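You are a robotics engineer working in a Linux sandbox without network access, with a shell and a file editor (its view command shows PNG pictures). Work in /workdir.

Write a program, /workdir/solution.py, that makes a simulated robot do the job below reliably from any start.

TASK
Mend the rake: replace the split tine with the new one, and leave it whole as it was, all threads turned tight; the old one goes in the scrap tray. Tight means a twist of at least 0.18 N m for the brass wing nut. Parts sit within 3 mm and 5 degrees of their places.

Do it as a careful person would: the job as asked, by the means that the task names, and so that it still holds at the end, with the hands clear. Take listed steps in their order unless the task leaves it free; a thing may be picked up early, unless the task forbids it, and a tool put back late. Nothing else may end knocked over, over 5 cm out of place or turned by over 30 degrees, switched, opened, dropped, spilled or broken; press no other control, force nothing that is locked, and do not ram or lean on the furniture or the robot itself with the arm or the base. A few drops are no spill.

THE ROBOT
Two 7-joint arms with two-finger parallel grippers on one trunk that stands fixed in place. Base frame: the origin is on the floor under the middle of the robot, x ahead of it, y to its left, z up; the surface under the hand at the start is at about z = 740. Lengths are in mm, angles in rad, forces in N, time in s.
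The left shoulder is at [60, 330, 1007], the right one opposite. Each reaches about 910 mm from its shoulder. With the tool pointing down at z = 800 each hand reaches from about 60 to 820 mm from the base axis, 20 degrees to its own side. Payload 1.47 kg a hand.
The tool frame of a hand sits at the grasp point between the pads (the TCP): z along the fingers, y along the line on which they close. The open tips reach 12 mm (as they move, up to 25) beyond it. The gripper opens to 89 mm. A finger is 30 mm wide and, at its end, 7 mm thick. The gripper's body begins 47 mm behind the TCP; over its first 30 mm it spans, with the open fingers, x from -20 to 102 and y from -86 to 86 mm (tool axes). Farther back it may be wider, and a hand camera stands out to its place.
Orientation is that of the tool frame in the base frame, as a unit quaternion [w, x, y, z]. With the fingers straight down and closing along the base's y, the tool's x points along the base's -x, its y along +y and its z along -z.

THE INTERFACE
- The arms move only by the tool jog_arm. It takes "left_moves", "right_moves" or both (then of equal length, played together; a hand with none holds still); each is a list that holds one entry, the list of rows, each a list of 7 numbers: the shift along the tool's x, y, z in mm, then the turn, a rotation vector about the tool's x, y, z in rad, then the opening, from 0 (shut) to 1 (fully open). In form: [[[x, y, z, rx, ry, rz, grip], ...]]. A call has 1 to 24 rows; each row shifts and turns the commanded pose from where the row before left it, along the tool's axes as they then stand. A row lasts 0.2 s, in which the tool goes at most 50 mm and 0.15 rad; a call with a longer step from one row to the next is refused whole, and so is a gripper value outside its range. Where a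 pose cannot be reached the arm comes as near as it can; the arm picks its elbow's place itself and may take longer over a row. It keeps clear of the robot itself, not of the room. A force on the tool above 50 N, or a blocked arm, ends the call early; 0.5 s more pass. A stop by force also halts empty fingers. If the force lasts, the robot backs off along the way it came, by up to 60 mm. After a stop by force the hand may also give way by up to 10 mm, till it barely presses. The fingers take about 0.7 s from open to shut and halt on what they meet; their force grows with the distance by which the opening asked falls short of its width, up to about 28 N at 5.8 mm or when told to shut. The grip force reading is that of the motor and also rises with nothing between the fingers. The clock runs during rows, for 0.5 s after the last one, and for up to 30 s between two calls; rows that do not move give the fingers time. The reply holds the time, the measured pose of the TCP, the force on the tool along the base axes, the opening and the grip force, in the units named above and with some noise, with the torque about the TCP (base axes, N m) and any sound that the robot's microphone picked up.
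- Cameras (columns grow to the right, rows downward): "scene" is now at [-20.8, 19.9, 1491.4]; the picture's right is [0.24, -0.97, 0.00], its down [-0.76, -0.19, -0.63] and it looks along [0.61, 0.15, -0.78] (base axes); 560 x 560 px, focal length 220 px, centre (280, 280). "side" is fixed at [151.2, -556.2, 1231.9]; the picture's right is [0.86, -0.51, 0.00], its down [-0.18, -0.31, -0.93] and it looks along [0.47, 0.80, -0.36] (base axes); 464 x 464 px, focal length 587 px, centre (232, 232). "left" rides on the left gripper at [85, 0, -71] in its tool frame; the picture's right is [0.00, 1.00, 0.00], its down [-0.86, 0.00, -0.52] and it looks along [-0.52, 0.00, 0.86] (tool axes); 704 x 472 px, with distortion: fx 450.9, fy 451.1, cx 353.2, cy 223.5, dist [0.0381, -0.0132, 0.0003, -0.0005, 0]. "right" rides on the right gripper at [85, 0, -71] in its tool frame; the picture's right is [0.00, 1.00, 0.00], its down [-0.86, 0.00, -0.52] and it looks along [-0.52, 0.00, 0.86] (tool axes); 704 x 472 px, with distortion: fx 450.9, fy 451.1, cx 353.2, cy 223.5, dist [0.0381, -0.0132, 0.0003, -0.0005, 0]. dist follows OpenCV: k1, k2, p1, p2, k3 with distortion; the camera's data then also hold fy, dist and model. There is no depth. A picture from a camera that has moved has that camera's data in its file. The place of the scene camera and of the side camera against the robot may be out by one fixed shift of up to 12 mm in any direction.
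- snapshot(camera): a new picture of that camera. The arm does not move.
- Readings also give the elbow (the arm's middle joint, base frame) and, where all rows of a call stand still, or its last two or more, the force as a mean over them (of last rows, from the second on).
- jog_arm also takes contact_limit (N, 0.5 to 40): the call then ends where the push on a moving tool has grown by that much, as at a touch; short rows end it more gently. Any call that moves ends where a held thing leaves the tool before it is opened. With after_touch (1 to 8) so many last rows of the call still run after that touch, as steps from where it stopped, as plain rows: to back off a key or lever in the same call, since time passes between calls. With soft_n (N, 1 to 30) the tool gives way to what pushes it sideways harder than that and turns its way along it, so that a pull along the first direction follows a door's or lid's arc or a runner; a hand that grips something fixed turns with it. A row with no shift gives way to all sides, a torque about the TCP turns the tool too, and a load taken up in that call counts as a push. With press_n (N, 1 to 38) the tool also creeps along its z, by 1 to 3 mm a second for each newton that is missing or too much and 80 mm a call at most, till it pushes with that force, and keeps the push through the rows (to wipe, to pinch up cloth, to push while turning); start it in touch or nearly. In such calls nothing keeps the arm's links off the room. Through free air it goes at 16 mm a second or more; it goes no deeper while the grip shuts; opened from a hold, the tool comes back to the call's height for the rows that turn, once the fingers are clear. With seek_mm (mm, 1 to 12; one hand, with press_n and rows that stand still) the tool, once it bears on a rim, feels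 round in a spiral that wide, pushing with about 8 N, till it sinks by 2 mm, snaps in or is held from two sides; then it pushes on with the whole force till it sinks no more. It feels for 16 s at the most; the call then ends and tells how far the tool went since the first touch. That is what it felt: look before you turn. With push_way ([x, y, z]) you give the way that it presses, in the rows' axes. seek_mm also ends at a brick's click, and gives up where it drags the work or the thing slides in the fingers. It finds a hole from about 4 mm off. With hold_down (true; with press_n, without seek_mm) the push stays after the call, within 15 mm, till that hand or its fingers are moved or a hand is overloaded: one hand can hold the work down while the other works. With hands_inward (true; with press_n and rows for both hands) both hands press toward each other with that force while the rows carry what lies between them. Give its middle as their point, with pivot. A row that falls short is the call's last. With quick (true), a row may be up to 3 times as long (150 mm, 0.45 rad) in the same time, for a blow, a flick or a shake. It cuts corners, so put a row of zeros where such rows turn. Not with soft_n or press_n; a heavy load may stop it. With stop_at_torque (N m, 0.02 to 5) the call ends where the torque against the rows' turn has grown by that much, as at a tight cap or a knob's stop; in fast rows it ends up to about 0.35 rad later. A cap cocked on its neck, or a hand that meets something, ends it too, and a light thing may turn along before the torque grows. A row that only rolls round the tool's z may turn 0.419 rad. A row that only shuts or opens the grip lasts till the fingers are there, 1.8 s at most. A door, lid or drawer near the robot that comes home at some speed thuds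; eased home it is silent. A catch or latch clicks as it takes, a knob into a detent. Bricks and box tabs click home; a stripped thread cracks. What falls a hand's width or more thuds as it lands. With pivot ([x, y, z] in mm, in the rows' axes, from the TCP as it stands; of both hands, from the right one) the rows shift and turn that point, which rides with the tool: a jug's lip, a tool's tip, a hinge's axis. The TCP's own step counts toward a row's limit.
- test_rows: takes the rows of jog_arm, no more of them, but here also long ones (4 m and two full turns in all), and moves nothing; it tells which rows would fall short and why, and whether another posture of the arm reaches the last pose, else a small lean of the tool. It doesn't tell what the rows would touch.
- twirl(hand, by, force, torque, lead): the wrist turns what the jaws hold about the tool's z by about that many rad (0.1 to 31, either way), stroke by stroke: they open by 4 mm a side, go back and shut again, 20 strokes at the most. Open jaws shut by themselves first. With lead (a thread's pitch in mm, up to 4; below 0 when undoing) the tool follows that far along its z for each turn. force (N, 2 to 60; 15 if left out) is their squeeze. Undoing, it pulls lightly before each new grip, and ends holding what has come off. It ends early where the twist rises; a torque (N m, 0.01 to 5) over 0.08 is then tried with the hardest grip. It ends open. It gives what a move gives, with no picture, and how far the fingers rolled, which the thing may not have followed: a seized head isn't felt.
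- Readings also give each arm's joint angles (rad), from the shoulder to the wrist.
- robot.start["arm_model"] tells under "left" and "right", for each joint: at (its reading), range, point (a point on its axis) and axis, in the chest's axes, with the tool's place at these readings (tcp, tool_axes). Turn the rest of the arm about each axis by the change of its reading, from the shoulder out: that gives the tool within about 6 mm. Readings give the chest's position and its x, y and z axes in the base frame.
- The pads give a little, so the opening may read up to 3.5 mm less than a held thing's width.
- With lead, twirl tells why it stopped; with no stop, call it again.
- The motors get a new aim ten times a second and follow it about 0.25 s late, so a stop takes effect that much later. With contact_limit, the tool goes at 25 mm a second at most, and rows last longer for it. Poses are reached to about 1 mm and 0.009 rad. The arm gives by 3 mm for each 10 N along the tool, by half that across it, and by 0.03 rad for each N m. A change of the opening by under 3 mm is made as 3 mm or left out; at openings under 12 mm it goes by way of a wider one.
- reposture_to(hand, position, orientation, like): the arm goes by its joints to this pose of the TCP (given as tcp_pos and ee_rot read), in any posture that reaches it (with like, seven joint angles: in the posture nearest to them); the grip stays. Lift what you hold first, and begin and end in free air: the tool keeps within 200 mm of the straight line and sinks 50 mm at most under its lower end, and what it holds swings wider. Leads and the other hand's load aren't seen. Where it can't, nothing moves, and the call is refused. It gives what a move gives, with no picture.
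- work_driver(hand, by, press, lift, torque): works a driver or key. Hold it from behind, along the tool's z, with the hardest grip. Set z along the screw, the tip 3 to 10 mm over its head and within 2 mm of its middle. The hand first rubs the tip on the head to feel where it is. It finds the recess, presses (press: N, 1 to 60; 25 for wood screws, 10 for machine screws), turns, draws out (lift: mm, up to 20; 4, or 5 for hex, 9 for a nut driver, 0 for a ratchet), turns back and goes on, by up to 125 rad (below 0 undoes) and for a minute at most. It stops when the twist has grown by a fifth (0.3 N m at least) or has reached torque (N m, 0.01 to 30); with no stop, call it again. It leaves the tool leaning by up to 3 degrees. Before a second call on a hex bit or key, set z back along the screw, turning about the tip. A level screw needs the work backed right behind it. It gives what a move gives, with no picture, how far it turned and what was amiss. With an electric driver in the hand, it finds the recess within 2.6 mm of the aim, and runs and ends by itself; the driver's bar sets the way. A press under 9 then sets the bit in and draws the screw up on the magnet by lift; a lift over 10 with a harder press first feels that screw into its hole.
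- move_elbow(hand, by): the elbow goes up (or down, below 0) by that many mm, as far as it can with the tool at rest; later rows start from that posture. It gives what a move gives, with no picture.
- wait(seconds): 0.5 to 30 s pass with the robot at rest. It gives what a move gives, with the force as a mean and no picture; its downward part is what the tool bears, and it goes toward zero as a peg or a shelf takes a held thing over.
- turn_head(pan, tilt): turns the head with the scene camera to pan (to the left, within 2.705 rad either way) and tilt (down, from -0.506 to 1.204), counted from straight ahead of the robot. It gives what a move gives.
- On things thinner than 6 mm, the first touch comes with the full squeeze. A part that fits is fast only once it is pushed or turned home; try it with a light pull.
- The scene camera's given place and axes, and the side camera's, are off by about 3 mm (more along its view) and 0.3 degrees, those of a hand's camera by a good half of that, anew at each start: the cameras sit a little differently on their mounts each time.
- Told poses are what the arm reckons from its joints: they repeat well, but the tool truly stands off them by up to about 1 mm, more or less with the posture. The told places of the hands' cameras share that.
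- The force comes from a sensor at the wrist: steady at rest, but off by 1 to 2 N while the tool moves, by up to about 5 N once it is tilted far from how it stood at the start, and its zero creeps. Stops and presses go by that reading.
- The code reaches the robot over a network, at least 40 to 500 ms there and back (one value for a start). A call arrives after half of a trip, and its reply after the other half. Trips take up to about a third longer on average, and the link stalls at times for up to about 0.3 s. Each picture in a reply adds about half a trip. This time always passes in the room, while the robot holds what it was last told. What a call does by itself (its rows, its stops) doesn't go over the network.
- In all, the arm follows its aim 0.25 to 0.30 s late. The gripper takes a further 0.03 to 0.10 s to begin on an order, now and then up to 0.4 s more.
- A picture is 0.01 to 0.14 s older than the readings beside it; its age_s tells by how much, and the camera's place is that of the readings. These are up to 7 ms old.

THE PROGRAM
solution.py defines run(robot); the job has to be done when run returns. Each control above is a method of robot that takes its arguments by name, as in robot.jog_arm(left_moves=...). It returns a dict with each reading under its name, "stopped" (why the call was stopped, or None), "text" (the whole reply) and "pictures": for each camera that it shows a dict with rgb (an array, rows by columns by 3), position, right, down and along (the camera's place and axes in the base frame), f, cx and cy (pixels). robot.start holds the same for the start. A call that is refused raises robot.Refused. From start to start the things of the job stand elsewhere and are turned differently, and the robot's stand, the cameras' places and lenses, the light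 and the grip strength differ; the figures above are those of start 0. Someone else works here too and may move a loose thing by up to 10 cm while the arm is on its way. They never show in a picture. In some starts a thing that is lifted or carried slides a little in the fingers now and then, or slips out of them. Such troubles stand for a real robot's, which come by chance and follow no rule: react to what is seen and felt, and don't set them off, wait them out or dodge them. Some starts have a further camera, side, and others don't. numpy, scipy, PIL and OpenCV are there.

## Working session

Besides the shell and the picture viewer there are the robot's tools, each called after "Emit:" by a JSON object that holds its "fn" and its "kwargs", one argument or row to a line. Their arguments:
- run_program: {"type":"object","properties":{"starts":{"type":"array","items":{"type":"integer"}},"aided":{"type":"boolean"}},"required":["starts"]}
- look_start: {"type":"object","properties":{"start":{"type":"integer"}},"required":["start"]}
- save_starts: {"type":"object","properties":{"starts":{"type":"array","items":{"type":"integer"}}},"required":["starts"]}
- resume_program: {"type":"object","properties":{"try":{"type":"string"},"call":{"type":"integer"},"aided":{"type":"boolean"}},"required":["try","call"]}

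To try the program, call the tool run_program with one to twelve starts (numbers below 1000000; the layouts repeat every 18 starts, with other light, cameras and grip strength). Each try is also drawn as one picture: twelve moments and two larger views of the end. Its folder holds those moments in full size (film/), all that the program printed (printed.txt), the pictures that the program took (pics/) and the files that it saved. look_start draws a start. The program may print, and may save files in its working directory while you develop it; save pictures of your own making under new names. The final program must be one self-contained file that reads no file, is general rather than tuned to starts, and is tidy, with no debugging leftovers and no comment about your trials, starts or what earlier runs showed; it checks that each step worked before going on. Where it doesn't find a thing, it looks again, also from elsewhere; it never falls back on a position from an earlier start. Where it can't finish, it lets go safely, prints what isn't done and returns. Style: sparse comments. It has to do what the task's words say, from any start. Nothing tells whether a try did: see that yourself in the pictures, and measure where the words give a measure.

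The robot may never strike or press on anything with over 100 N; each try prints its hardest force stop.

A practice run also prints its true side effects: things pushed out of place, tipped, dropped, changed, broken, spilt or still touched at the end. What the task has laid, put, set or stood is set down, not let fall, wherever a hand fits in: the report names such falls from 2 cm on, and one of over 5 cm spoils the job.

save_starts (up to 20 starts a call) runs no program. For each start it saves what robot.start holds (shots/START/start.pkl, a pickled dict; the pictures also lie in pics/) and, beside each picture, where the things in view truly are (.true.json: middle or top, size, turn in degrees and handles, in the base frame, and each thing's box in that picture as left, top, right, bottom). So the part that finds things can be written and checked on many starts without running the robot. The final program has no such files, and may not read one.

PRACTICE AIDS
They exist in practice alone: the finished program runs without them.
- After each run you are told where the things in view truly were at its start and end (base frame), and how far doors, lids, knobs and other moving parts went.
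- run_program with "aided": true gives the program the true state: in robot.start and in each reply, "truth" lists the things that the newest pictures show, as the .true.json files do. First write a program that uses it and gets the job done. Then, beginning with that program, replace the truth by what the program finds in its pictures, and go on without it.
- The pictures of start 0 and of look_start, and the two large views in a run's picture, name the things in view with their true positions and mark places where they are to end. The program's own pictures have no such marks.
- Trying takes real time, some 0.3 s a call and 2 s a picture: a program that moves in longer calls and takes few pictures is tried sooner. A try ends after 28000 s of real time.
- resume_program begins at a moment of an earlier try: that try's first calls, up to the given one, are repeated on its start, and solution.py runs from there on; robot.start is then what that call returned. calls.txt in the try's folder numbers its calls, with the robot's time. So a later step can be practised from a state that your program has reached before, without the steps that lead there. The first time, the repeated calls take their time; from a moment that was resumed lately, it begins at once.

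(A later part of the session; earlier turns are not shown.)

View /tmp/h.png

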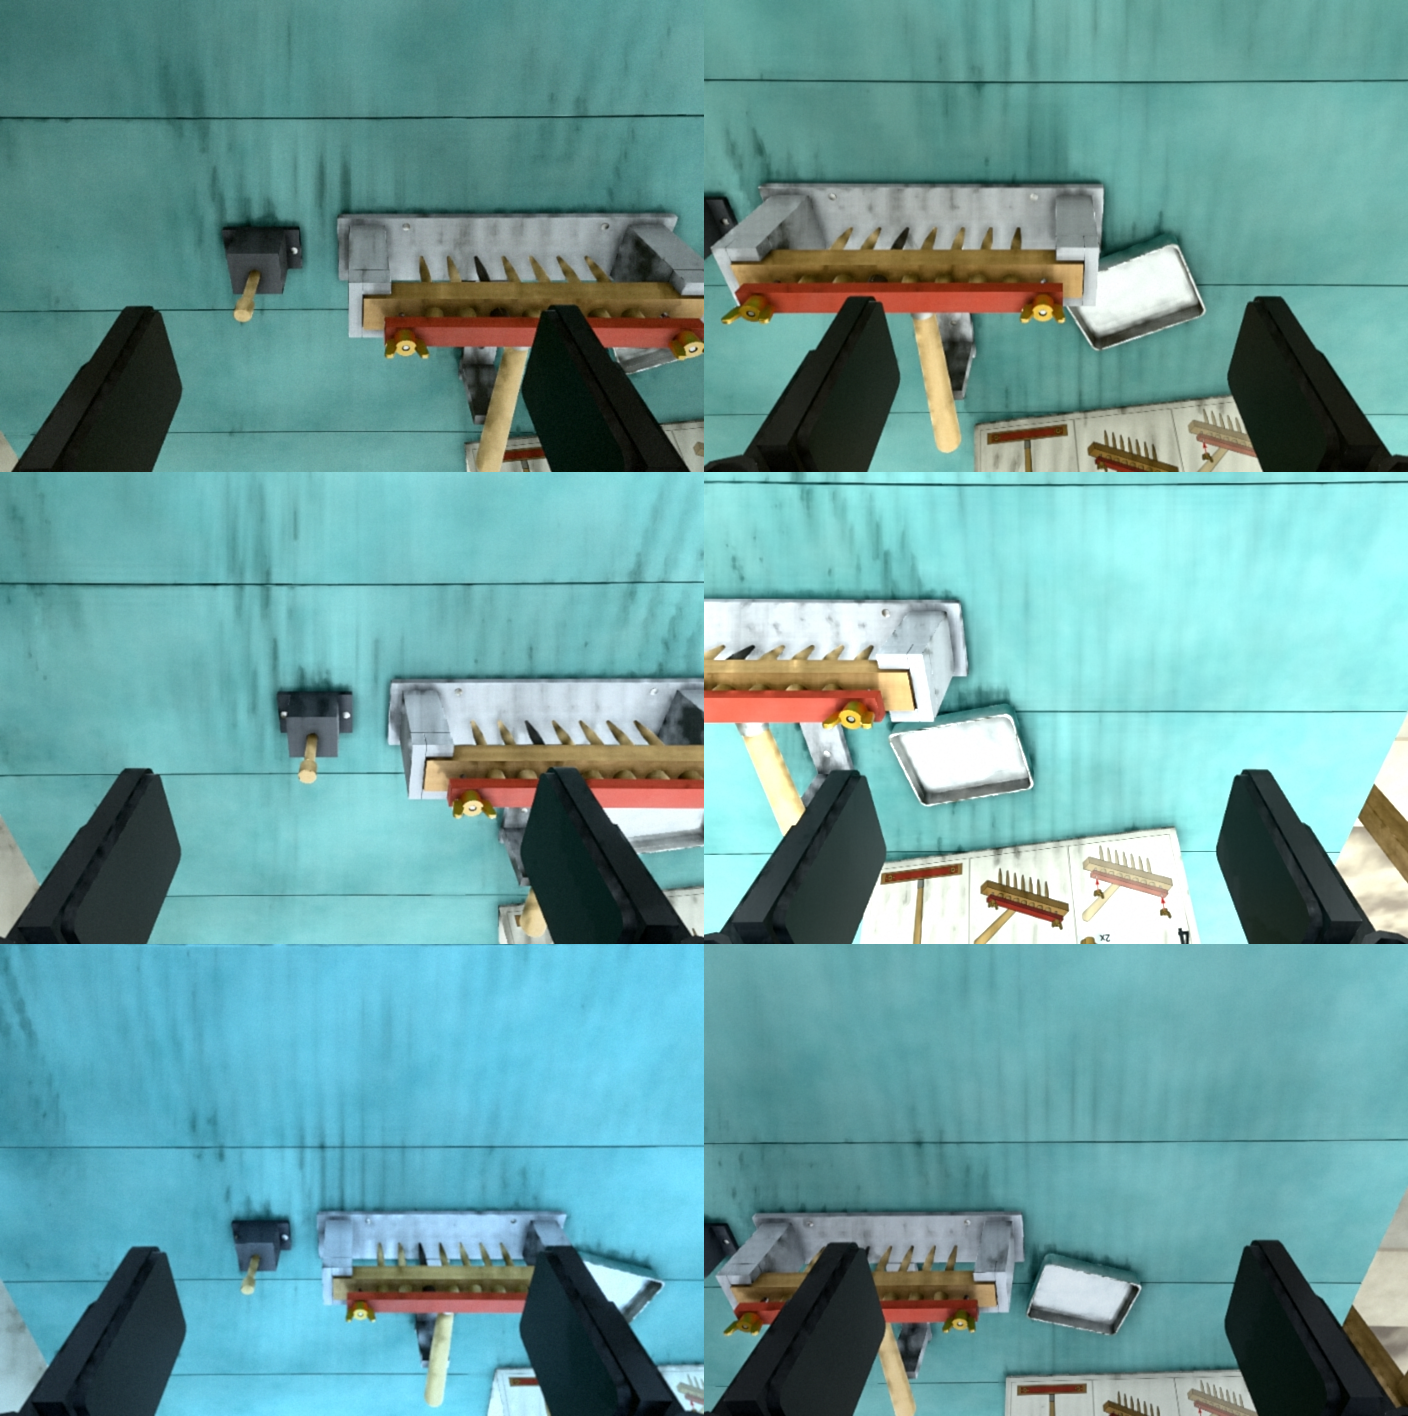

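View /tmp/s.png

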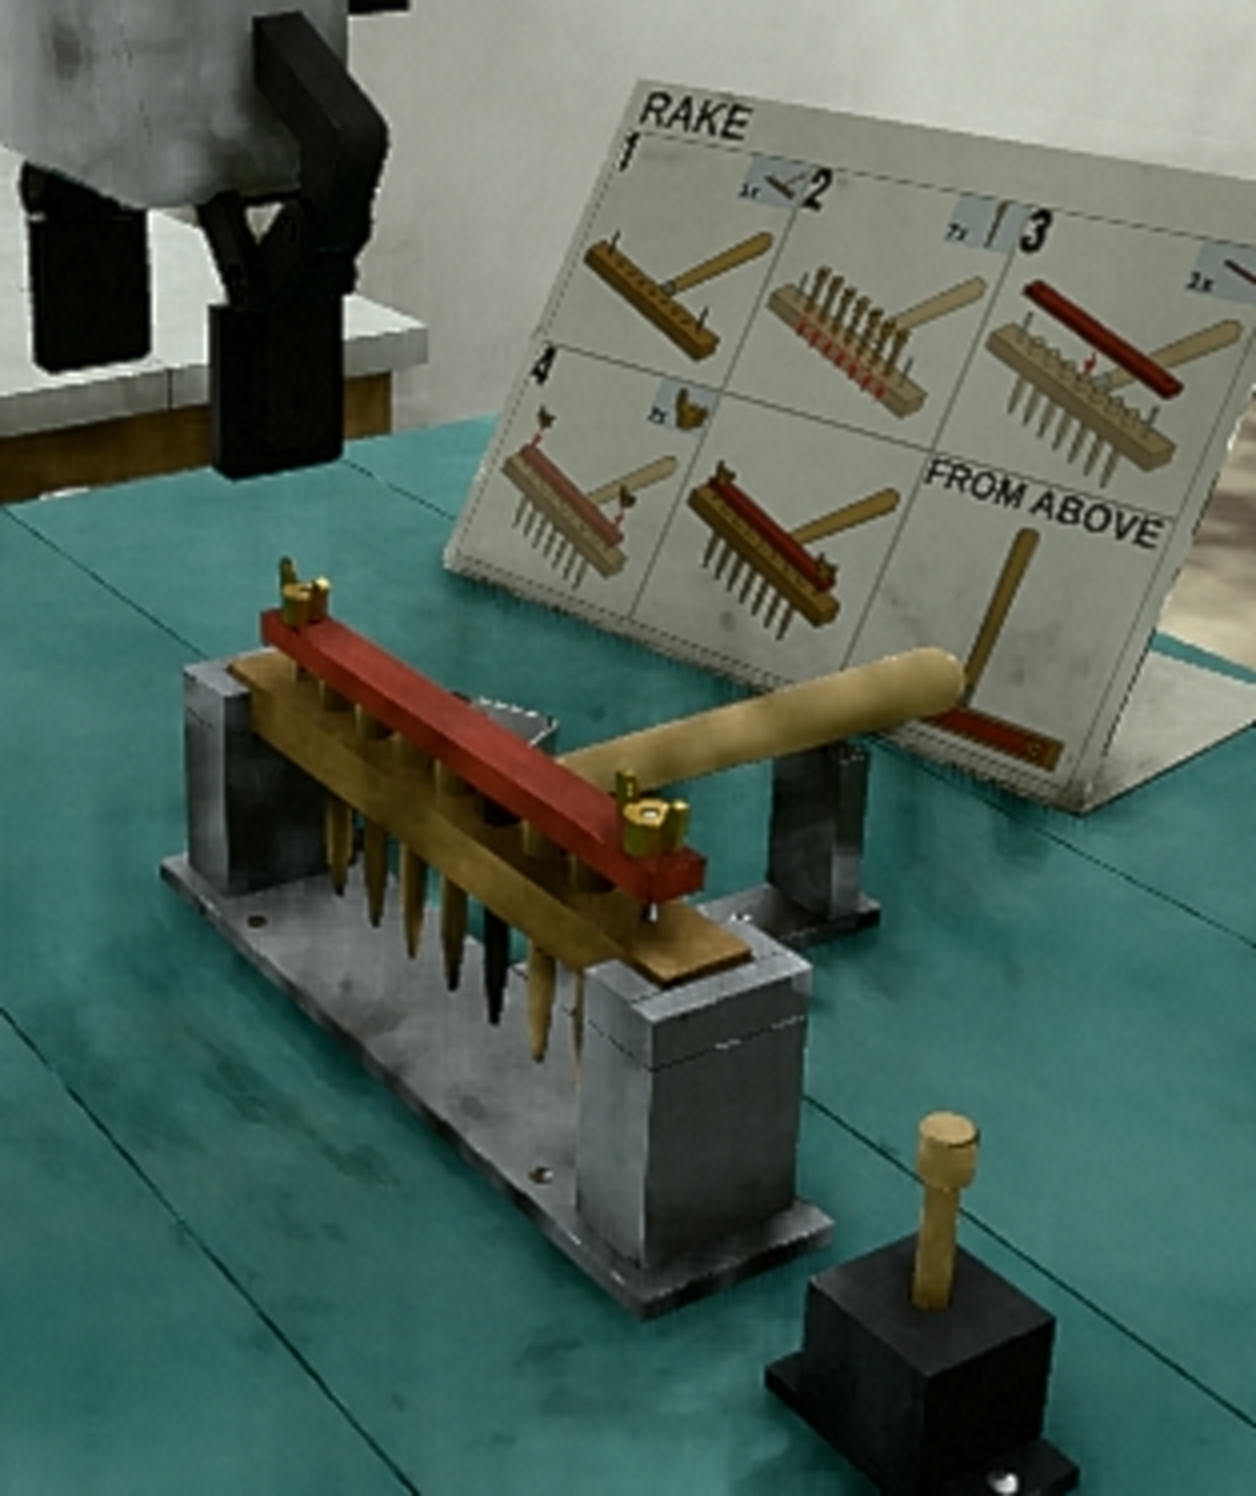

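```bash
mkdir -p /workdir/dev; cd /workdir/dev; cat > lib0.py <<'E'
import numpy as np, cv2, pickle, time
from scipy.spatial.transform import Rotation as Rot
np.set_printoptions(precision=2, suppress=True, linewidth=200)
def quat2R(q): return Rot.from_quat([q[1],q[2],q[3],q[0]]).as_matrix()
def R2quat(R):
    q=Rot.from_matrix(R).as_quat(); return [float(q[3]),float(q[0]),float(q[1]),float(q[2])]
def rv(v): return Rot.from_rotvec(v).as_matrix()
DOWN=np.diag([-1.,1,-1])
def down(yaw=0,pitch=0,roll=0):
    return rv([0,0,np.radians(yaw)])@DOWN@rv([0,np.radians(pitch),0])@rv([np.radians(roll),0,0])
class Bot:
    def __init__(s,robot):
        s.r=robot; s.last=dict(robot.start); s.g={h:min(1,robot.start[h+'_grip_width']/88.8) for h in('left','right')}; s.n=0
    def pose(s,h): return np.array(s.last[h+'_tcp_pos'],float),quat2R(s.last[h+'_ee_rot'])
    def note(s,rep,h,tag=''):
        s.last.update(rep)
        p,R=s.pose(h)
        print(f"{tag} t={rep.get('time')} {h} p={p} rot={np.degrees(Rot.from_matrix(R@DOWN.T).as_rotvec())} F={rep.get(h+'_contact_force')} T={rep.get(h+'_torque')} w={rep.get(h+'_grip_width')} gf={rep.get(h+'_grip_force')} stop={rep.get('stopped')} pics={list(rep.get('pictures') or {})}")
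        extra=[l for l in rep['text'].split('\n') if not l.startswith(('time','left_','right_','chest','head'))]
        if extra: print('    >>',' | '.join(extra))
        return rep
    def rows(s,h,p1,R1=None,grip=None,step=40,rstep=0.14,n=None):
        p0,R0=s.pose(h)
        if R1 is None: R1=R0
        p1=np.array(p1,float)
        w=Rot.from_matrix(R0.T@R1).as_rotvec()
        if n is None: n=max(1,int(np.ceil(max(np.linalg.norm(p1-p0)/step,np.linalg.norm(w)/rstep))))
        if grip is not None: s.g[h]=grip
        return [[*map(float,(R0@rv(w*i/n)).T@(p1-p0)/n),*map(float,w/n),float(s.g[h])] for i in range(n)]
    def jog(s,h,rows,tag='',**kw):
        for i in range(0,len(rows),24):
            rep=s.note(s.r.jog_arm(**{h+'_moves':[rows[i:i+24]]},**kw),h,tag)
            if rep['stopped']: break
        return rep
    def move(s,h,p1,R1=None,grip=None,step=40,n=None,tag='move',**kw):
        return s.jog(h,s.rows(h,p1,R1,grip,step,n=n),tag,**kw)
    def grip(s,h,g):
        s.g[h]=g
        return s.jog(h,[[0,0,0,0,0,0,g]],'grip')
    def snap(s,cam,name=None):
        rep=s.r.snapshot(camera=cam); pic=rep['pictures'][cam]
        if name:
            pickle.dump({'pic':pic,'rep':{k:v for k,v in s.last.items() if k!='pictures'},'truth':rep.get('truth')},open(name+'.pkl','wb'))
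        s.truth=rep.get('truth')
        return pic
E
cat > e1.py <<'E'
def run(robot):
    b=Bot(robot)
    print(robot.start.get('truth'))
    h='right'
    rep=b.move(h,[570,-32,960],down(0))
    print(rep['text']); print(list(rep))
    rep=robot.snapshot(camera=h); print(rep['text']); print(list(rep))
    b.jog(h,[[0,0,0,0,0,0,1]])
    b.jog(h,[[0,0,0,0,0,0,1]])
    b.move(h,[570,-32,915],down(0)); b.snap(h,'a1')
    b.move(h,[620,-32,925],down(0)); b.snap(h,'a2')
    b.move(h,[570,-32,940],down(0,-20)); b.snap(h,'a3')
    b.move(h,[570,-170,900],down(0)); b.snap(h,'a4')
    b.move(h,[500,-170,900],down(0))
    b.move(h,[480,-32,870],down(0,-40)); b.snap(h,'a5')
    b.move(h,[480,-32,900],down(0)); 
    b.move(h,[450,-100,820],down(0)); 
    for g in (0.5,0.3,0.2,0):
        b.grip(h,g); b.snap(h,'g%d'%(g*10))
    b.move(h,[450,-100,775],down(0))
    b.move(h,[450,-100,755],down(0),step=1,contact_limit=3)
    b.jog(h,[[0,0,0,0,0,0,0]]*3)
    b.jog(h,[[0,0,1,0,0,0,0]]+[[0,0,0,0,0,0,0]]*3)
    b.jog(h,[[0,0,1,0,0,0,0]]+[[0,0,0,0,0,0,0]]*3)
    b.jog(h,[[0,0,0,0,0,0,0]]*3)
    b.jog(h,[[0,0,0,0,0,0,0]]*3)
    b.jog(h,[[0,0,-10,0,0,0,0]]+[[0,0,0,0,0,0,0]]*3)
    print(robot.test_rows(right_moves=[[[0,0,-100,0,0,0,0],[-500,0,0,0,0,0,0]]]))
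E
cat lib0.py e1.py > ../solution.py
```

```text
(no output)
```

Emit:
{"fn": "run_program", "kwargs": {
  "starts": [0],
  "aided": true
}}

```text
start 0: the program ran to its end; ended at 47 s after 34 calls; force stops 0; side effects: none; picture: runs/002_start0/film.png
truly, at the start (base frame, mm): tine middle [570.0, 164.0, 812.0], turned -90.0 degrees; tine middle [570.0, 136.0, 812.0], turned -90.0 degrees; tine middle [570.0, 108.0, 812.0], turned -90.0 degrees; tine middle [570.0, 80.0, 812.0], turned -90.0 degrees; tine middle [570.0, -170.0, 798.0], turned -90.0 degrees; tine middle [570.0, 24.0, 812.0], turned -90.0 degrees; tine middle [570.0, -4.0, 812.0], turned -90.0 degrees; keeper strip middle [570.0, 80.0, 868.0], turned -90.0 degrees; brass wing nut middle [570.0, 192.0, 884.0], turned -90.0 degrees; brass wing nut middle [570.0, -32.0, 884.0], turned -90.0 degrees; split tine middle [570.0, 52.0, 812.0], turned -90.0 degrees; rake scrap top [664.0, 287.0, 744.0], turned -64.0 degrees; olive rake middle [684.0, 80.0, 853.0], turned -90.0 degrees; scrap tray middle [664.0, 287.0, 752.0], turned -64.0 degrees
truly, at the end (base frame, mm): tine middle [570.0, 164.0, 812.0], turned -90.0 degrees; tine middle [570.0, 136.0, 812.0], turned -90.0 degrees; tine middle [570.0, 108.0, 812.0], turned -90.0 degrees; tine middle [570.0, 80.0, 812.0], turned -90.0 degrees; tine middle [570.0, -170.0, 798.0], turned -90.0 degrees; tine middle [570.0, 24.0, 812.0], turned -90.0 degrees; tine middle [570.0, -4.0, 812.0], turned -90.0 degrees; keeper strip middle [570.0, 80.0, 868.0], turned -90.0 degrees; brass wing nut middle [570.0, 192.0, 884.0], turned -90.0 degrees; brass wing nut middle [570.0, -32.0, 884.0], turned -90.0 degrees; split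 tine middle [570.0, 52.0, 812.0], turned -90.0 degrees; rake scrap top [664.0, 287.0, 744.0], turned -64.0 degrees; olive rake middle [684.0, 80.0, 853.0], turned -90.0 degrees; scrap tray middle [664.0, 287.0, 752.0], turned -64.0 degrees
 allow a turn about the tool's z of: [6.283, -1.222]
 t=45.9 right p=[ 449.9 -100.   771.9] rot=[ 0.23 -0.11  0.23] F=[0.1, 0.0, 0.0] T=[0.01, 0.02, 0.01] w=0.0 gf=20.4 stop=None pics=[]
    >> right joints allow a turn about the tool's z of: [6.283, -0.524]
{'stopped': None, 'text': 'right hand would fall short: row 2 (row 2: the arm is stretched; short by 212.0 mm and 0.0 rad; no clear posture reaches the last pose from here)', 'right hand would fall short': 'row 2 (row 2: the arm is stretched; short by 212.0 mm and 0.0 rad; no clear posture reaches the last pose from here)', 'truth': [{'name': 'tine', 'centre': [570.0, 164.0, 812.0], 'size': [16.0, 16.0, 100.0], 'yaw': -90.0, 'tilt': 0, 'foot_top_z': [762.0, 862.0]}, {'name': 'tine', 'centre': [570.0, 136.0, 812.0], 'size': [16.0, 16.0, 100.0], 'yaw': -90.0, 'tilt': 0, 'foot_top_z': [762.0, 862.0]}, {'name': 'tine', 'centre': [570.0, 108.0, 812.0], 'size': [16.0, 16.0, 100.0], 'yaw': -90.0, 'tilt': 0, 'foot_top_z': [762.0, 862.0]}, {'name': 'tine', 'centre': [570.0, 80.0, 812.0], 'size': [16.0, 16.0, 100.0], 'yaw': -90.0, 'tilt': 0, 'foot_top_z': [762.0, 862.0]}, {'name': 'tine', 'centre': [570.0, -170.0, 798.0], 'size': [16.0, 16.0, 100.0], 'yaw': -90.0, 'tilt': 0, 'foot_top_z': [748.0, 848.0]}, {'name': 'tine', 'centre': [570.0, 24.0, 812.0], 'size': [16.0, 16.0, 100.0], 'yaw': -90.0, 'tilt': 0, 'foot_top_z': [762.0, 862.0]}, {'name': 'tine', 'centre': [570.0, -4.0, 812.0], 'size': [16.0, 16.0, 100.0], 'yaw': -90.0, 'tilt': 0, 'foot_top_z': [762.0, 862.0]}, {'name': 'keeper strip',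 'centre': [570.0, 80.0, 868.0], 'size': [256.0, 22.0, 12.0], 'yaw': -90.0, 'tilt': 0, 'foot_top_z': [862.0, 874.0]}, {'name': 'brass wing nut', 'centre': [570.0, 192.0, 884.0], 'size': [35.0, 17.0, 21.0], 'yaw': -90.0, 'tilt': 0, 'foot_top_z': [874.0, 895.0]}, {'name': 'brass wing nut', 'centre': [570.0, -32.0, 884.0], 'size': [35.0, 17.0, 21.0], 'yaw': -90.0, 'tilt': 0, 'foot_top_z': [874.0, 895.0]}, {'name': 'split tine', 'centre': [570.0, 52.0, 812.0], 'size': [16.0, 16.0, 100.0], 'yaw': -90.0, 'tilt': 0, 'foot_top_z': [762.0, 862.0]}, {'name': 'rake scrap', 'top': [664.0, 287.0, 744.0], 'size': [134.0, 104.0], 'yaw': -64.0}, {'name': 'olive rake', 'centre': [684.0, 80.0, 853.0], 'size': [290.0, 264.0, 63.0], 'yaw': -90.0, 'tilt': 0, 'foot_top_z': [822.0, 885.0]}, {'name': 'scrap tray', 'centre': [664.0, 287.0, 752.0], 'size': [140.0, 110.0, 25.0], 'yaw': -64.0, 'tilt': 0, 'foot_top_z': [740.0, 765.0]}], 'pictures': {}}
```

```bash
cd /workdir/runs/002_start0; ls -R | head -70; cat calls.txt | cut -c1-200; cut -c1-400 printed.txt
```

```text
.:
a1.pkl
a2.pkl
a3.pkl
a4.pkl
a5.pkl
calls.txt
film
film.png
g0.pkl
g2.pkl
g3.pkl
g5.pkl
pics
printed.txt
solution.py

./film:
00_0s.png
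01_5s.png
02_10s.png
03_10s.png
04_17s.png
05_23s.png
06_28s.png
07_36s.png
08_41s.png
09_41s.png
10_46s.png
11_47s.png

./pics:
000_left.json
000_left.png
000_right.json
000_right.png
000_scene.json
000_scene.png
000_side.json
000_side.png
002_right.json
002_right.png
007_right.json
007_right.png
009_right.json
009_right.png
012_right.json
012_right.png
014_right.json
014_right.png
018_right.json
018_right.png
023_right.json
023_right.png
025_right.json
025_right.png
028_right.json
028_right.png
030_right.json
030_right.png
1 2.8 s jog_arm
2 3.2 s snapshot
3 5.4 s jog_arm
4 6.6 s jog_arm
5 8.0 s jog_arm
6 8.4 s snapshot
7 10.0 s jog_arm
8 10.4 s snapshot
9 12.2 s jog_arm
10 12.7 s snapshot
11 14.6 s jog_arm
12 15.0 s snapshot
13 16.7 s jog_arm
14 18.7 s jog_arm
15 19.1 s snapshot
16 21.2 s jog_arm
17 22.8 s jog_arm
18 24.4 s jog_arm
19 24.8 s snapshot
20 26.3 s jog_arm
21 26.7 s snapshot
22 28.3 s jog_arm
23 28.7 s snapshot
24 30.3 s jog_arm
25 30.7 s snapshot
26 32.4 s jog_arm
27 35.8 s jog_arm
28 37.4 s jog_arm
29 39.1 s jog_arm
30 40.9 s jog_arm
31 42.5 s jog_arm
32 44.1 s jog_arm
33 45.9 s jog_arm
34 46.3 s test_rows
[{'name': 'tine', 'centre': [570.0, 164.0, 812.0], 'size': [16.0, 16.0, 100.0], 'yaw': -90.0, 'tilt': 0, 'foot_top_z': [762.0, 862.0]}, {'name': 'tine', 'centre': [570.0, 136.0, 812.0], 'size': [16.0, 16.0, 100.0], 'yaw': -90.0, 'tilt': 0, 'foot_top_z': [762.0, 862.0]}, {'name': 'tine', 'centre': [570.0, 108.0, 812.0], 'size': [16.0, 16.0, 100.0], 'yaw': -90.0, 'tilt': 0, 'foot_top_z': [762.0, 862
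move t=2.8 right p=[570.2 -31.9 961.4] rot=[0. 0. 0.] F=[-0.1, 0.0, 0.0] T=[0.0, 0.0, -0.01] w=88.8 gf=0.0 stop=None pics=[]
    >> right joints allow a turn about the tool's z of: [6.109, -0.524]
time: 2.8
left_tcp_pos: [414.9, 205.2, 1076.4]
left_ee_rot: [0.0, 0.0, 1.0, 0.0]
left_contact_force: [0.3, 0.1, 0.3]
left_torque: [-0.02, 0.04, 0.0]
left_grip_width: 88.8
left_grip_force: 0.0
left_joint angles: [1.15, -0.456, -0.639, 2.066, -0.267, 1.456, -2.548]
left_elbow: [51.0, 425.9, 1289.1]
right_tcp_pos: [570.2, -31.9, 961.4]
right_ee_rot: [0.0, 0.0, 1.0, 0.0]
right_contact_force: [-0.1, 0.0, 0.0]
right_torque: [0.0, 0.0, -0.01]
right_grip_width: 88.8
right_grip_force: 0.0
right_joint angles: [0.586, 0.419, -0.073, 1.504, 0.031, 1.22, -2.632]
right_elbow: [200.8, -240.8, 1252.9]
right joints allow a turn about the tool's z of: [6.109, -0.524]
chest position: [-0.0, -0.2, 1007.0]
chest axes: [[1.0, 0.0, 0.0], [0.0, 1.0, 0.0], [0.0, 0.0, 1.0]]
head pan, tilt: [0.241, 0.89]
['stopped', 'text', 'time', 'left_tcp_pos', 'left_ee_rot', 'left_contact_force', 'left_torque', 'left_grip_width', 'left_grip_force', 'left_joint angles', 'left_elbow', 'right_tcp_pos', 'right_ee_rot', 'right_contact_force', 'right_torque', 'right_grip_width', 'right_grip_force', 'right_joint angles', 'right_elbow', "right joints allow a turn about the tool's z of", 'chest position', 'chest axes',
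taken
['stopped', 'text', 'taken', 'truth', 'pictures']
 t=5.4 right p=[570.1 -31.5 960.2] rot=[0. 0. 0.] F=[0.0, -0.2, 0.0] T=[0.03, 0.0, 0.0] w=88.8 gf=0.0 stop=None pics=[]
    >> right joints allow a turn about the tool's z of: [6.109, -0.524]
 t=6.6 right p=[570.1 -31.6 960.2] rot=[0. 0. 0.] F=[-0.1, -0.2, 0.0] T=[0.04, -0.01, 0.0] w=88.8 gf=0.0 stop=None pics=[]
    >> right joints allow a turn about the tool's z of: [6.109, -0.524]
move t=8.0 right p=[570.  -31.8 915.4] rot=[0. 0. 0.] F=[0.2, 0.0, 0.6] T=[0.0, 0.02, 0.01] w=88.8 gf=0.1 stop=None pics=[]
    >> right joints allow a turn about the tool's z of: [6.109, -0.524]
move t=10.0 right p=[620.3 -32.5 924.8] rot=[0.   0.11 0.  ] F=[0.0, -0.1, 0.3] T=[0.02, 0.0, 0.0] w=88.8 gf=0.2 stop=None pics=[]
    >> right joints allow a turn about the tool's z of: [6.109, -0.524]
move t=12.2 right p=[569.8 -32.3 940.4] rot=[ -0.12 -20.15  -0.12] F=[0.1, -0.2, 0.3] T=[0.03, 0.04, 0.01] w=88.8 gf=0.0 stop=None pics=[]
    >> right joints allow a turn about the tool's z of: [6.283, -0.698]
move t=14.6 right p=[ 569.3 -168.5  899.7] rot=[0.23 0.   0.11] F=[-0.3, 0.1, 0.2] T=[-0.01, -0.03, 0.0] w=88.8 gf=0.0 stop=None pics=[]
    >> right joints allow a turn about the tool's z of: [6.283, -0.175]
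move t=16.7 right p=[ 500.  -170.5  899.4] rot=[ 0.   -0.11  0.  ] F=[0.1, 0.0, 0.2] T=[0.0, 0.02, 0.0] w=88.8 gf=0.1 stop=None pics=[]
    >> right joints allow a turn about the tool's z of: [5.76, -0.175]
move t=18.7 right p=[480.4 -32.1 870.4] rot=[ -0.23 -39.77  -0.12] F=[0.1, -0.3, 0.0] T=[0.02, 0.02, 0.02] w=88.8 gf=0.1 stop=None pics=[]
    >> right joints allow a turn about the tool's z of: [4.189, -1.745]
move t=21.2 right p=[479.6 -32.3 898.9] rot=[0.23 0.11 0.34] F=[-0.1, -0.2, 0.1] T=[0.02, -0.02, 0.0] w=88.8 gf=0.0 stop=None pics=[]
    >> right joints allow a turn about the tool's z of: [5.76, -0.524]
move t=22.8 right p=[ 450.7 -100.2  821.2] rot=[-0.23 -0.11 -0.34] F=[-0.2, -0.2, 0.0] T=[0.04, -0.01, 0.0] w=88.8 gf=0.0 stop=None pics=[]
    >> right joints allow a turn about the tool's z of: [6.283, -0.524]
grip t=24.4 right p=[450.5 -99.9 821. ] rot=[-0.34 -0.11 -0.34] F=[0.0, -0.1, 0.1] T=[0.01, 0.01, 0.0] w=44.4 gf=0.0 stop=None pics=[]
    >> right joints allow a turn about the tool's z of: [6.283, -0.524]
grip t=26.3 right p=[ 450.5 -100.   821. ] rot=[-0.34 -0.11 -0.34] F=[0.1, -0.1, 0.2] T=[0.02, 0.03, 0.0] w=26.4 gf=0.0 stop=None pics=[]
    >> right joints allow a turn about the tool's z of: [6.283, -0.524]
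grip t=28.3 right p=[ 450.5 -100.   821. ] rot=[-0.34 -0.11 -0.34] F=[-0.1, -0.2, 0.2] T=[0.04, -0.01, 0.0] w=17.2 gf=0.0 stop=None pics=[]
    >> right joints allow a turn about the tool's z of: [6.283, -0.524]
grip t=30.3 right p=[450.5 -99.9 821. ] rot=[-0.34 -0.11 -0.34] F=[0.1, 0.0, 0.2] T=[0.0, 0.02, 0.0] w=0.0 gf=20.2 stop=None pics=[]
    >> right joints allow a turn about the tool's z of: [6.283, -0.524]
move t=32.4 right p=[450.3 -99.9 774.2] rot=[0.23 0.   0.23] F=[0.1, -0.2, 0.4] T=[0.03, 0.01, 0.0] w=0.0 gf=20.4 stop=None pics=[]
    >> right joints allow a turn about the tool's z of: [6.283, -0.524]
move t=35.8 right p=[449.5 -99.8 764.5] rot=[ 0.23 -0.11  0.11] F=[0.1, -0.1, 0.3] T=[0.03, 0.0, 0.0] w=0.0 gf=20.0 stop=stopped in row 12 (right hand): the force on the tool changed by as much as was asked; the commanded pose now lies on the row's line, as far along as the tool got pics=[]
    >> right joints allow a turn about the tool's z of: [6.283, -1.222] | stopped in row 12 (right hand): the force on the tool changed by as much as was asked; the commanded pose now lies on the row's line, as far along as the tool got
 t=37.4 right p=[450.4 -99.8 764.3] rot=[ 0.23 -0.11  0.11] F=[-0.1, -0.3, 0.2] T=[0.04, 0.0, 0.0] w=0.0 gf=19.9 stop=None pics=[]
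    >> right joints allow a turn about the tool's z of: [6.283, -1.222]
 t=39.1 right p=[450.4 -99.8 764.3] rot=[ 0.23 -0.11  0.23] F=[-0.6, -0.6, 2.6] T=[0.0, 0.05, 0.01] w=0.0 gf=21.2 stop=None pics=[]
    >> right joints allow a turn about the tool's z of: [6.283, -1.222]
 t=40.9 right p=[450.5 -99.8 764.2] rot=[0.23 0.   0.23] F=[-1.7, -1.4, 5.0] T=[0.0, 0.08, 0.01] w=0.0 gf=20.4 stop=None pics=[]
    >> right joints allow a turn about the tool's z of: [6.283, -1.222]
 t=42.5 right p=[450.5 -99.8 764.2] rot=[0.23 0.   0.23] F=[-1.6, -1.4, 5.1] T=[-0.01, 0.08, 0.01] w=0.0 gf=20.4 stop=None pics=[]
    >> right joints allow a turn about the tool's z of: [6.283, -1.222]
 t=44.1 right p=[450.5 -99.8 764.2] rot=[0.23 0.   0.23] F=[-1.5, -1.1, 4.9] T=[-0.03, 0.1, 0.01] w=0.0 gf=20.4 stop=None pics=[]
    >> right joints allow a turn about the tool's z of: [6.283, -1.222]
 t=45.9 right p=[ 449.9 -100.   771.9] rot=[ 0.23 -0.11  0.23] F=[0.1, 0.0, 0.0] T=[0.01, 0.02, 0.01] w=0.0 gf=20.4 stop=None pics=[]
    >> right joints allow a turn about the tool's z of: [6.283, -0.524]
{'stopped': None, 'text': 'right hand would fall short: row 2 (row 2: the arm is stretched; short by 212.0 mm and 0.0 rad; no clear posture reaches the last pose from here)', 'right hand would fall short': 'row 2 (row 2: the arm is stretched; short by 212.0 mm and 0.0 rad; no clear posture reaches the last pose from here)', 'truth': [{'name': 'tine', 'centre': [570.0, 164.0, 812.0], 'size': [16.0,
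```

```bash
cd /workdir/runs/002_start0; cat > /workdir/dev/mont.py <<'E'
import sys,cv2,numpy as np,pickle
def load(f):
    if f.endswith('.pkl'): return pickle.load(open(f,'rb'))['pic']['rgb'][:,:,::-1].copy()
    return cv2.imread(f)
out,cols,sc=sys.argv[1],int(sys.argv[2]),float(sys.argv[3])
ims=[]
for f in sys.argv[4:]:
    im=load(f); im=cv2.resize(im,None,fx=sc,fy=sc,interpolation=cv2.INTER_AREA if sc<1 else cv2.INTER_CUBIC)
    cv2.putText(im,'/'.join(f.split('/')[-3:]).replace('/pics','')[-36:],(3,14),0,0.45,(255,255,0),1); ims.append(im)
H=max(i.shape[0] for i in ims); W=max(i.shape[1] for i in ims)
ims=[np.pad(i,((0,H-i.shape[0]),(0,W-i.shape[1]),(0,0))) for i in ims]
while len(ims)%cols: ims.append(np.zeros_like(ims[0]))
cv2.imwrite(out,np.vstack([np.hstack(ims[i:i+cols]) for i in range(0,len(ims),cols)]))
E
python3 /workdir/dev/mont.py /tmp/m.png 2 1 a1.pkl a2.pkl a3.pkl a4.pkl a5.pkl g2.pkl
```

```text
(no output)
```

View /tmp/m.png

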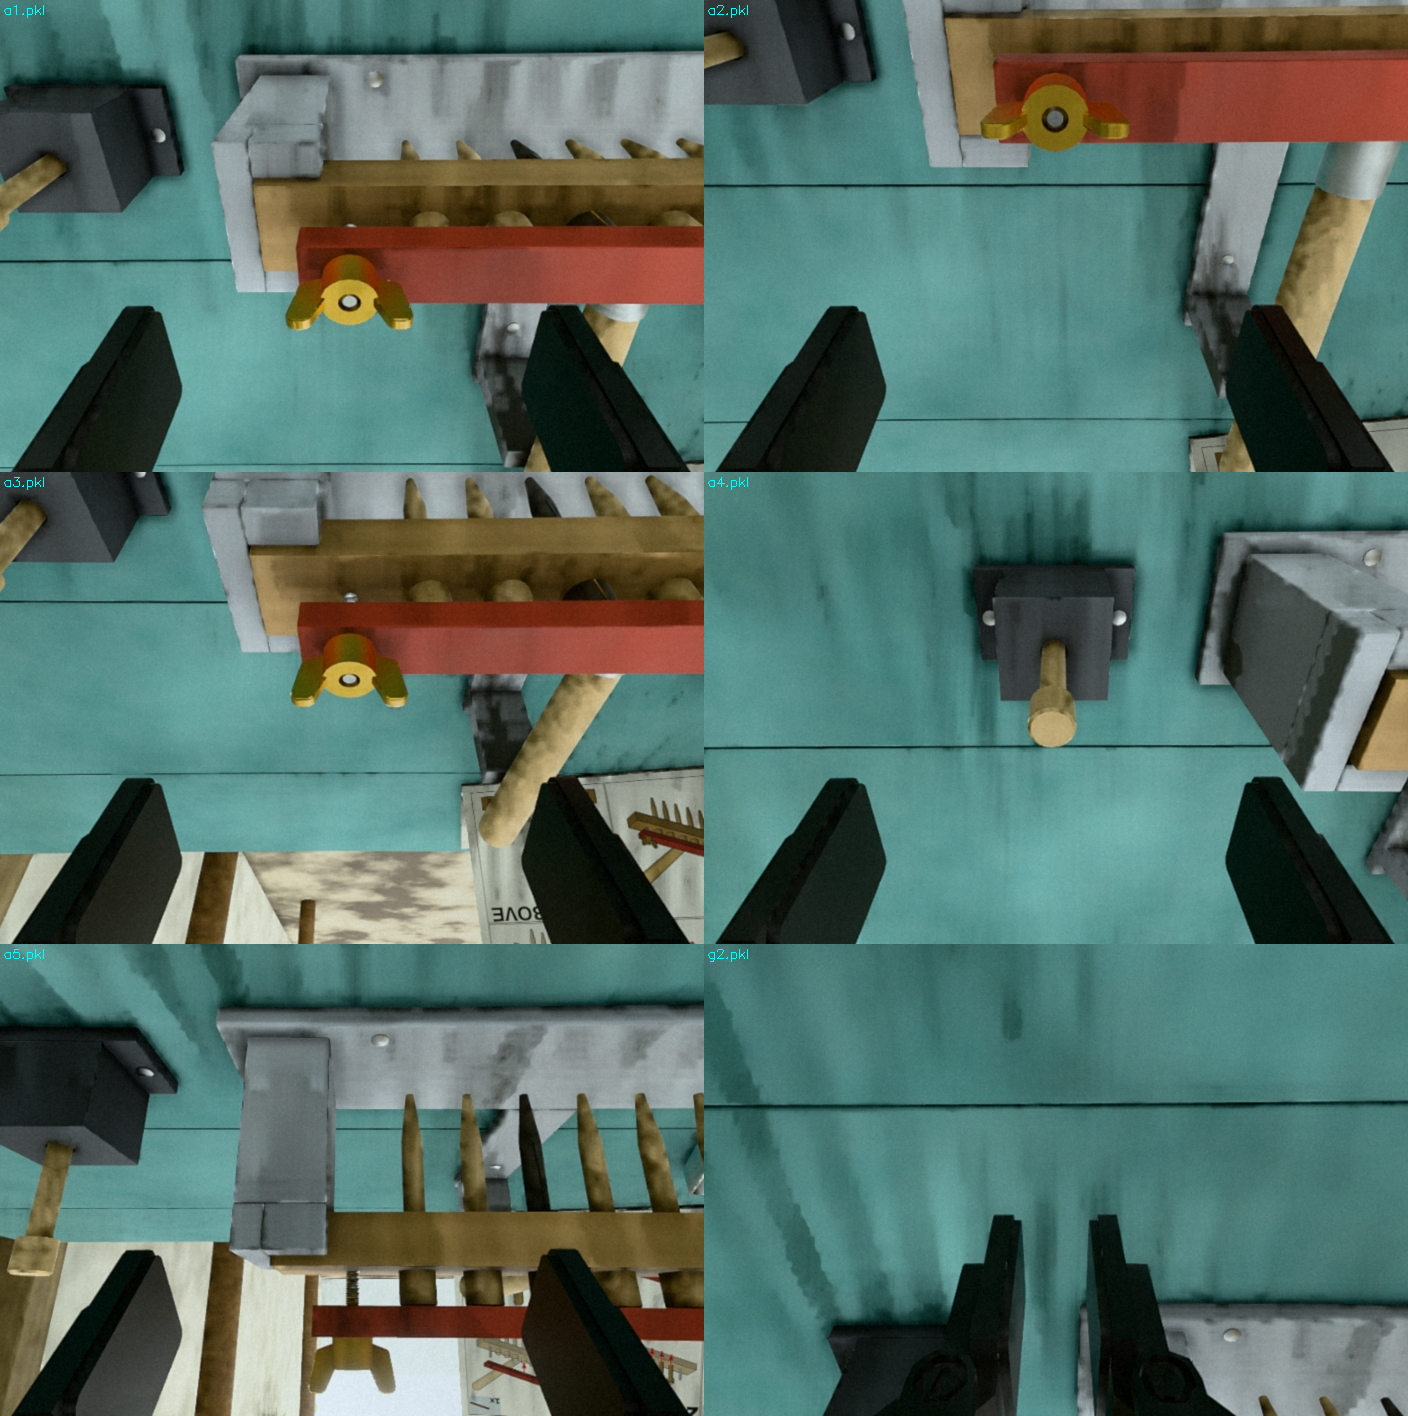

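```bash
cd /workdir/dev; cat > cam.py <<'E'
import numpy as np,cv2,pickle,json
np.set_printoptions(precision=2, suppress=True, linewidth=200)
def loadpic(f):
    if f.endswith('.pkl'): return pickle.load(open(f,'rb'))['pic']
    d=json.load(open(f[:-4]+'.json')); d={k:np.array(v) if isinstance(v,list) else v for k,v in d.items()}
    d['rgb']=cv2.imread(f)[:,:,::-1].copy(); return d
def Kd(p): return np.array([[p['f'],0,p['cx']],[0,p.get('fy',p['f']),p['cy']],[0,0,1.]]),np.array(p.get('dist',[0]*5),float)
def RR(p): return np.array([p['right'],p['down'],p['along']],float)
def proj(p,X):
    X=np.asarray(X,float).reshape(-1,3); c=(X-p['position'])@RR(p).T; K,d=Kd(p)
    return cv2.projectPoints(c,np.zeros(3),np.zeros(3),K,d)[0].reshape(-1,2)
def ray(p,uv):
    K,d=Kd(p); n=cv2.undistortPoints(np.asarray(uv,float).reshape(-1,1,2),K,d).reshape(-1,2)
    return np.c_[n,np.ones(len(n))]@RR(p)
def onplane(p,uv,ax,val):
    r=ray(p,uv); return p['position']+r*((val-p['position'][ax])/r[:,ax])[:,None]
def rectify(p,o,u,v,ur,vr,sc):
    a=np.arange(ur[0],ur[1],1/sc); b=np.arange(vr[0],vr[1],1/sc)
    A,B=np.meshgrid(a,b); X=np.array(o)+A[...,None]*np.array(u)+B[...,None]*np.array(v)
    uv=proj(p,X).reshape(*A.shape,2).astype(np.float32)
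    return cv2.remap(p['rgb'],uv[...,0],uv[...,1],cv2.INTER_CUBIC)
def grid(im,ur,vr,sc,st=5):
    im=im[:,:,::-1].copy(); o=im.copy()
    for a in range(int(np.ceil(ur[0]/st))*st,int(ur[1]),st):
        x=int((a-ur[0])*sc); cv2.line(o,(x,0),(x,im.shape[0]),(255,255,255),1); cv2.putText(im,str(a),(x+1,10),0,0.35,(255,255,0))
    for a in range(int(np.ceil(vr[0]/st))*st,int(vr[1]),st):
        x=int((a-vr[0])*sc); cv2.line(o,(0,x),(im.shape[1],x),(255,255,255),1); cv2.putText(im,str(a),(0,x-1),0,0.35,(255,255,0))
    return cv2.addWeighted(im,0.75,o,0.25,0)
E
python3 -c "
from cam import *
d='../runs/002_start0/'
p=loadpic(d+'a5.pkl')
a=grid(rectify(p,[570,-32,0],[0,1,0],[0,0,-1],(-30,70),(-900,-755),8),(-30,70),(-900,-755),8)
p=loadpic(d+'a2.pkl')
b=grid(rectify(p,[570,-32,885],[0,1,0],[1,0,0],(-25,25),(-20,20),14),(-25,25),(-20,20),14)
p=loadpic(d+'a1.pkl')
c=grid(rectify(p,[570,-32,885],[0,1,0],[1,0,0],(-25,25),(-20,20),14),(-25,25),(-20,20),14)
r=np.vstack([b,c]); r=np.pad(r,((0,a.shape[0]-r.shape[0]),(0,0),(0,0)))
cv2.imwrite('/tmp/m.png',np.hstack([a,r]))
"
```

```text
(no output)
```

View /tmp/m.png

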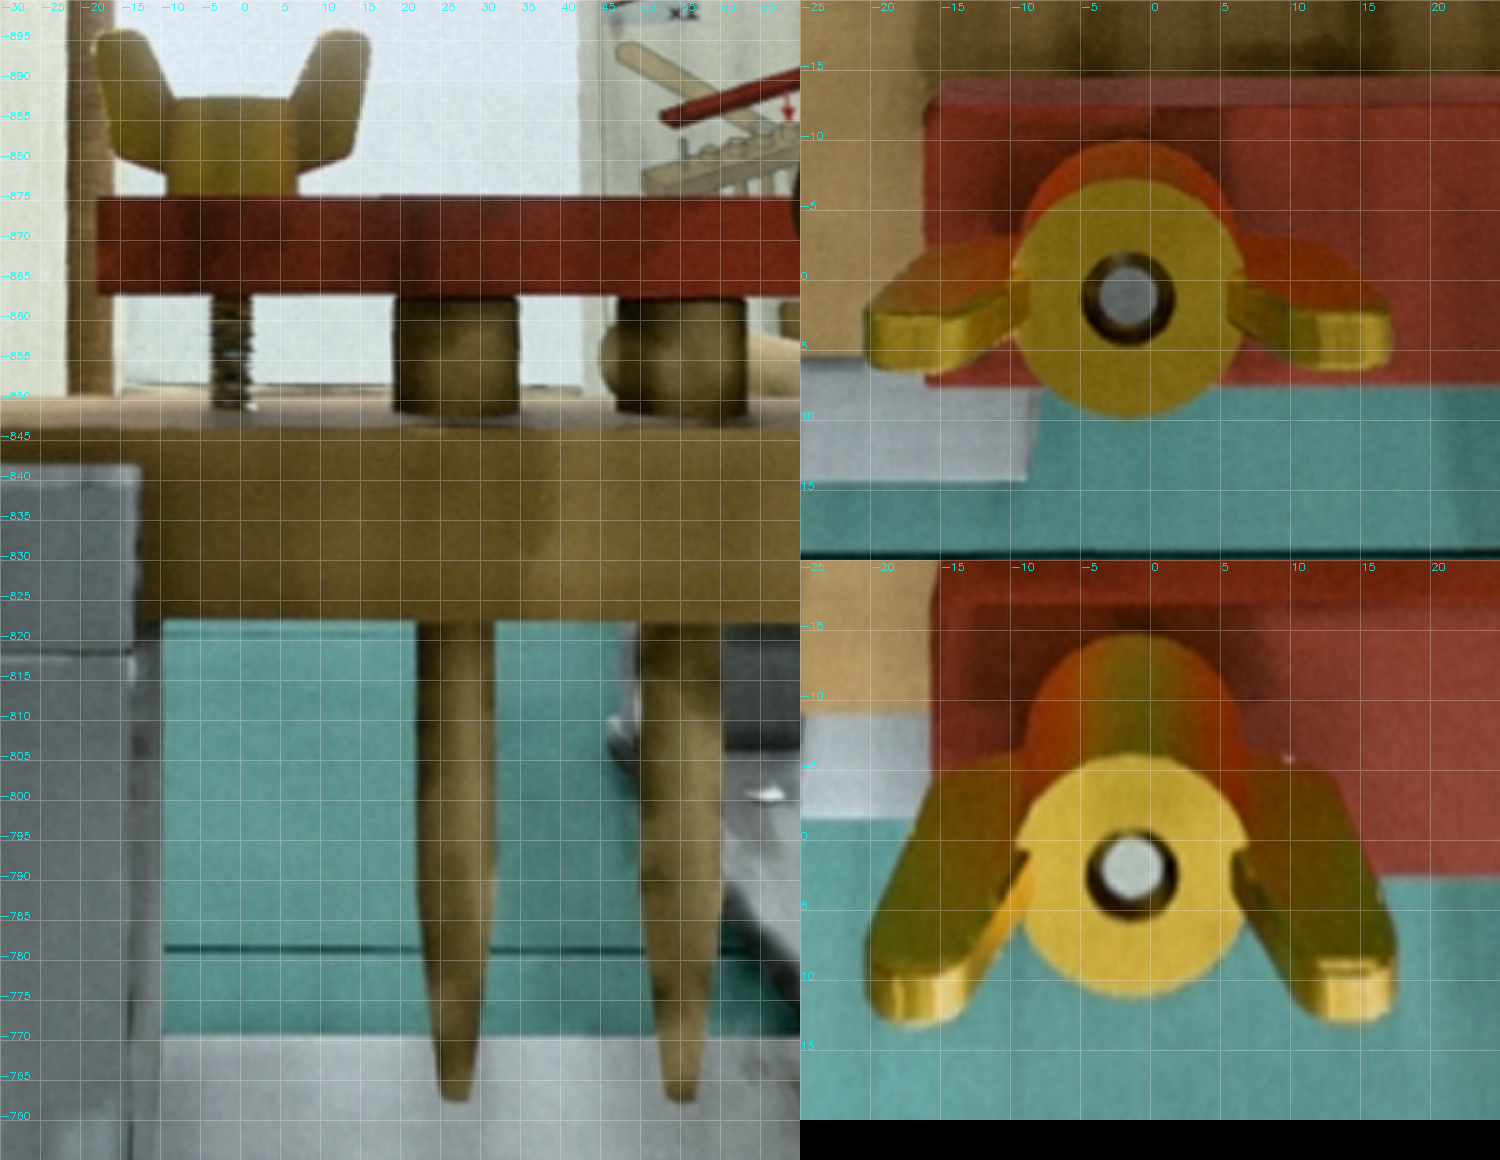

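```bash
cd /workdir/dev; cat > lib0.py <<'E'
import numpy as np, cv2, pickle, time
from scipy.spatial.transform import Rotation as Rot
np.set_printoptions(precision=2, suppress=True, linewidth=200)
def quat2R(q): return Rot.from_quat([q[1],q[2],q[3],q[0]]).as_matrix()
def R2quat(R):
    q=Rot.from_matrix(R).as_quat(); return [float(q[3]),float(q[0]),float(q[1]),float(q[2])]
def rv(v): return Rot.from_rotvec(v).as_matrix()
DOWN=np.diag([-1.,1,-1])
def down(yaw=0,pitch=0,roll=0):
    return rv([0,0,np.radians(yaw)])@DOWN@rv([0,np.radians(pitch),0])@rv([np.radians(roll),0,0])
class Bot:
    def __init__(s,robot):
        s.r=robot; s.last=dict(robot.start); s.g={h:min(1,robot.start[h+'_grip_width']/88.8) for h in('left','right')}; s.n=0
        s.cmd={h:s.pose(h) for h in s.g}
    def pose(s,h): return np.array(s.last[h+'_tcp_pos'],float),quat2R(s.last[h+'_ee_rot'])
    def note(s,rep,h,tag=''):
        s.last.update(rep)
        p,R=s.pose(h)
        print(f"{tag} t={rep.get('time')} {h[0]} p={p} yaw={np.degrees(np.arctan2(-R[1,0],-R[0,0])):.1f} z={R[:2,2]*57.3} F={rep.get(h+'_contact_force')} T={rep.get(h+'_torque')} w={rep.get(h+'_grip_width')} gf={rep.get(h+'_grip_force')} j7={rep.get(h+'_joint angles')[6]} al={rep.get(h+' joints allow a turn about the tool'+chr(39)+'s z of')}")
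        extra=[l for l in rep['text'].split('\n') if not l.startswith(('time','left_','right_','chest','head','left joints','right joints'))]
        if extra: print('    >>',' | '.join(extra))
        return rep
    def sync(s,h): s.cmd[h]=s.pose(h)
    def rows(s,h,p1,R1=None,grip=None,step=40,rstep=0.14,n=None):
        p0,R0=s.cmd[h]
        if R1 is None: R1=R0
        p1=np.array(p1,float)
        w=Rot.from_matrix(R0.T@R1).as_rotvec()
        if n is None: n=max(1,int(np.ceil(max(np.linalg.norm(p1-p0)/step,np.linalg.norm(w)/rstep))))
        if grip is not None: s.g[h]=grip
        return [[*map(float,(R0@rv(w*i/n)).T@(p1-p0)/n),*map(float,w/n),float(s.g[h])] for i in range(n)]
    def jog(s,h,rows,tag='',**kw):
        for i in range(0,len(rows),24):
            rep=s.note(s.r.jog_arm(**{h+'_moves':[rows[i:i+24]]},**kw),h,tag)
            p,R=s.cmd[h]
            for r in rows[i:i+24]: p=p+R@r[:3]; R=R@rv(r[3:6])
            s.cmd[h]=p,R
            if rep['stopped'] or 'press_n' in kw: s.sync(h)
            if rep['stopped']: break
        return rep
    def still(s,h,n=2): return [[0,0,0,0,0,0,s.g[h]]]*n
    def move(s,h,p1,R1=None,grip=None,step=40,n=None,tag='move',**kw):
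        r=s.rows(h,p1,R1,grip,step,n=n)
        return s.jog(h,r+(s.still(h) if not kw else []),tag,**kw)
    def grip(s,h,g):
        s.g[h]=g
        return s.jog(h,[[0,0,0,0,0,0,g]],'grip')
    def twirl(s,h,**kw):
        rep=s.note(s.r.twirl(hand=h,**kw),h,'twirl '+str(kw)); s.sync(h); s.g[h]=0 if rep[h+'_grip_force']>3 else rep[h+'_grip_width']/88.8
        return rep
    def snap(s,cam,name=None,show=()):
        rep=s.r.snapshot(camera=cam); pic=rep['pictures'][cam]
        if name:
            pickle.dump({'pic':pic,'rep':{k:v for k,v in s.last.items() if k!='pictures'},'truth':rep.get('truth')},open(name+'.pkl','wb'))
        s.truth=rep.get('truth')
        s.show(*show)
        return pic
    def show(s,*names):
        for t in s.last.get('truth') or []:
            if t['name'] in names: print('       T',t['name'],t['centre'],t['yaw'],t['tilt'],t['foot_top_z'])
E
cat > e2.py <<'E'
def run(robot):
    b=Bot(robot)
    h='right'; N=('brass wing nut',)
    b.move(h,[570,-32,960],down(0))
    b.move(h,[570,-32,960],down(-90),grip=0.5)
    b.move(h,[570,-32,901],down(-90))
    b.snap(h,'a1',N)
    b.grip(h,0)
    b.snap(h,'a2',N)
    b.twirl(h,by=-3.14,lead=-0.8); b.snap(h,'a3',N)
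    b.twirl(h,by=-12,lead=-0.8); b.snap(h,'a4',N)
    b.twirl(h,by=-31,lead=-0.8); b.snap(h,'a5',N)
    b.twirl(h,by=-31,lead=-0.8); b.snap(h,'a6',N)
E
cat lib0.py e2.py > ../solution.py
```

```text
(no output)
```

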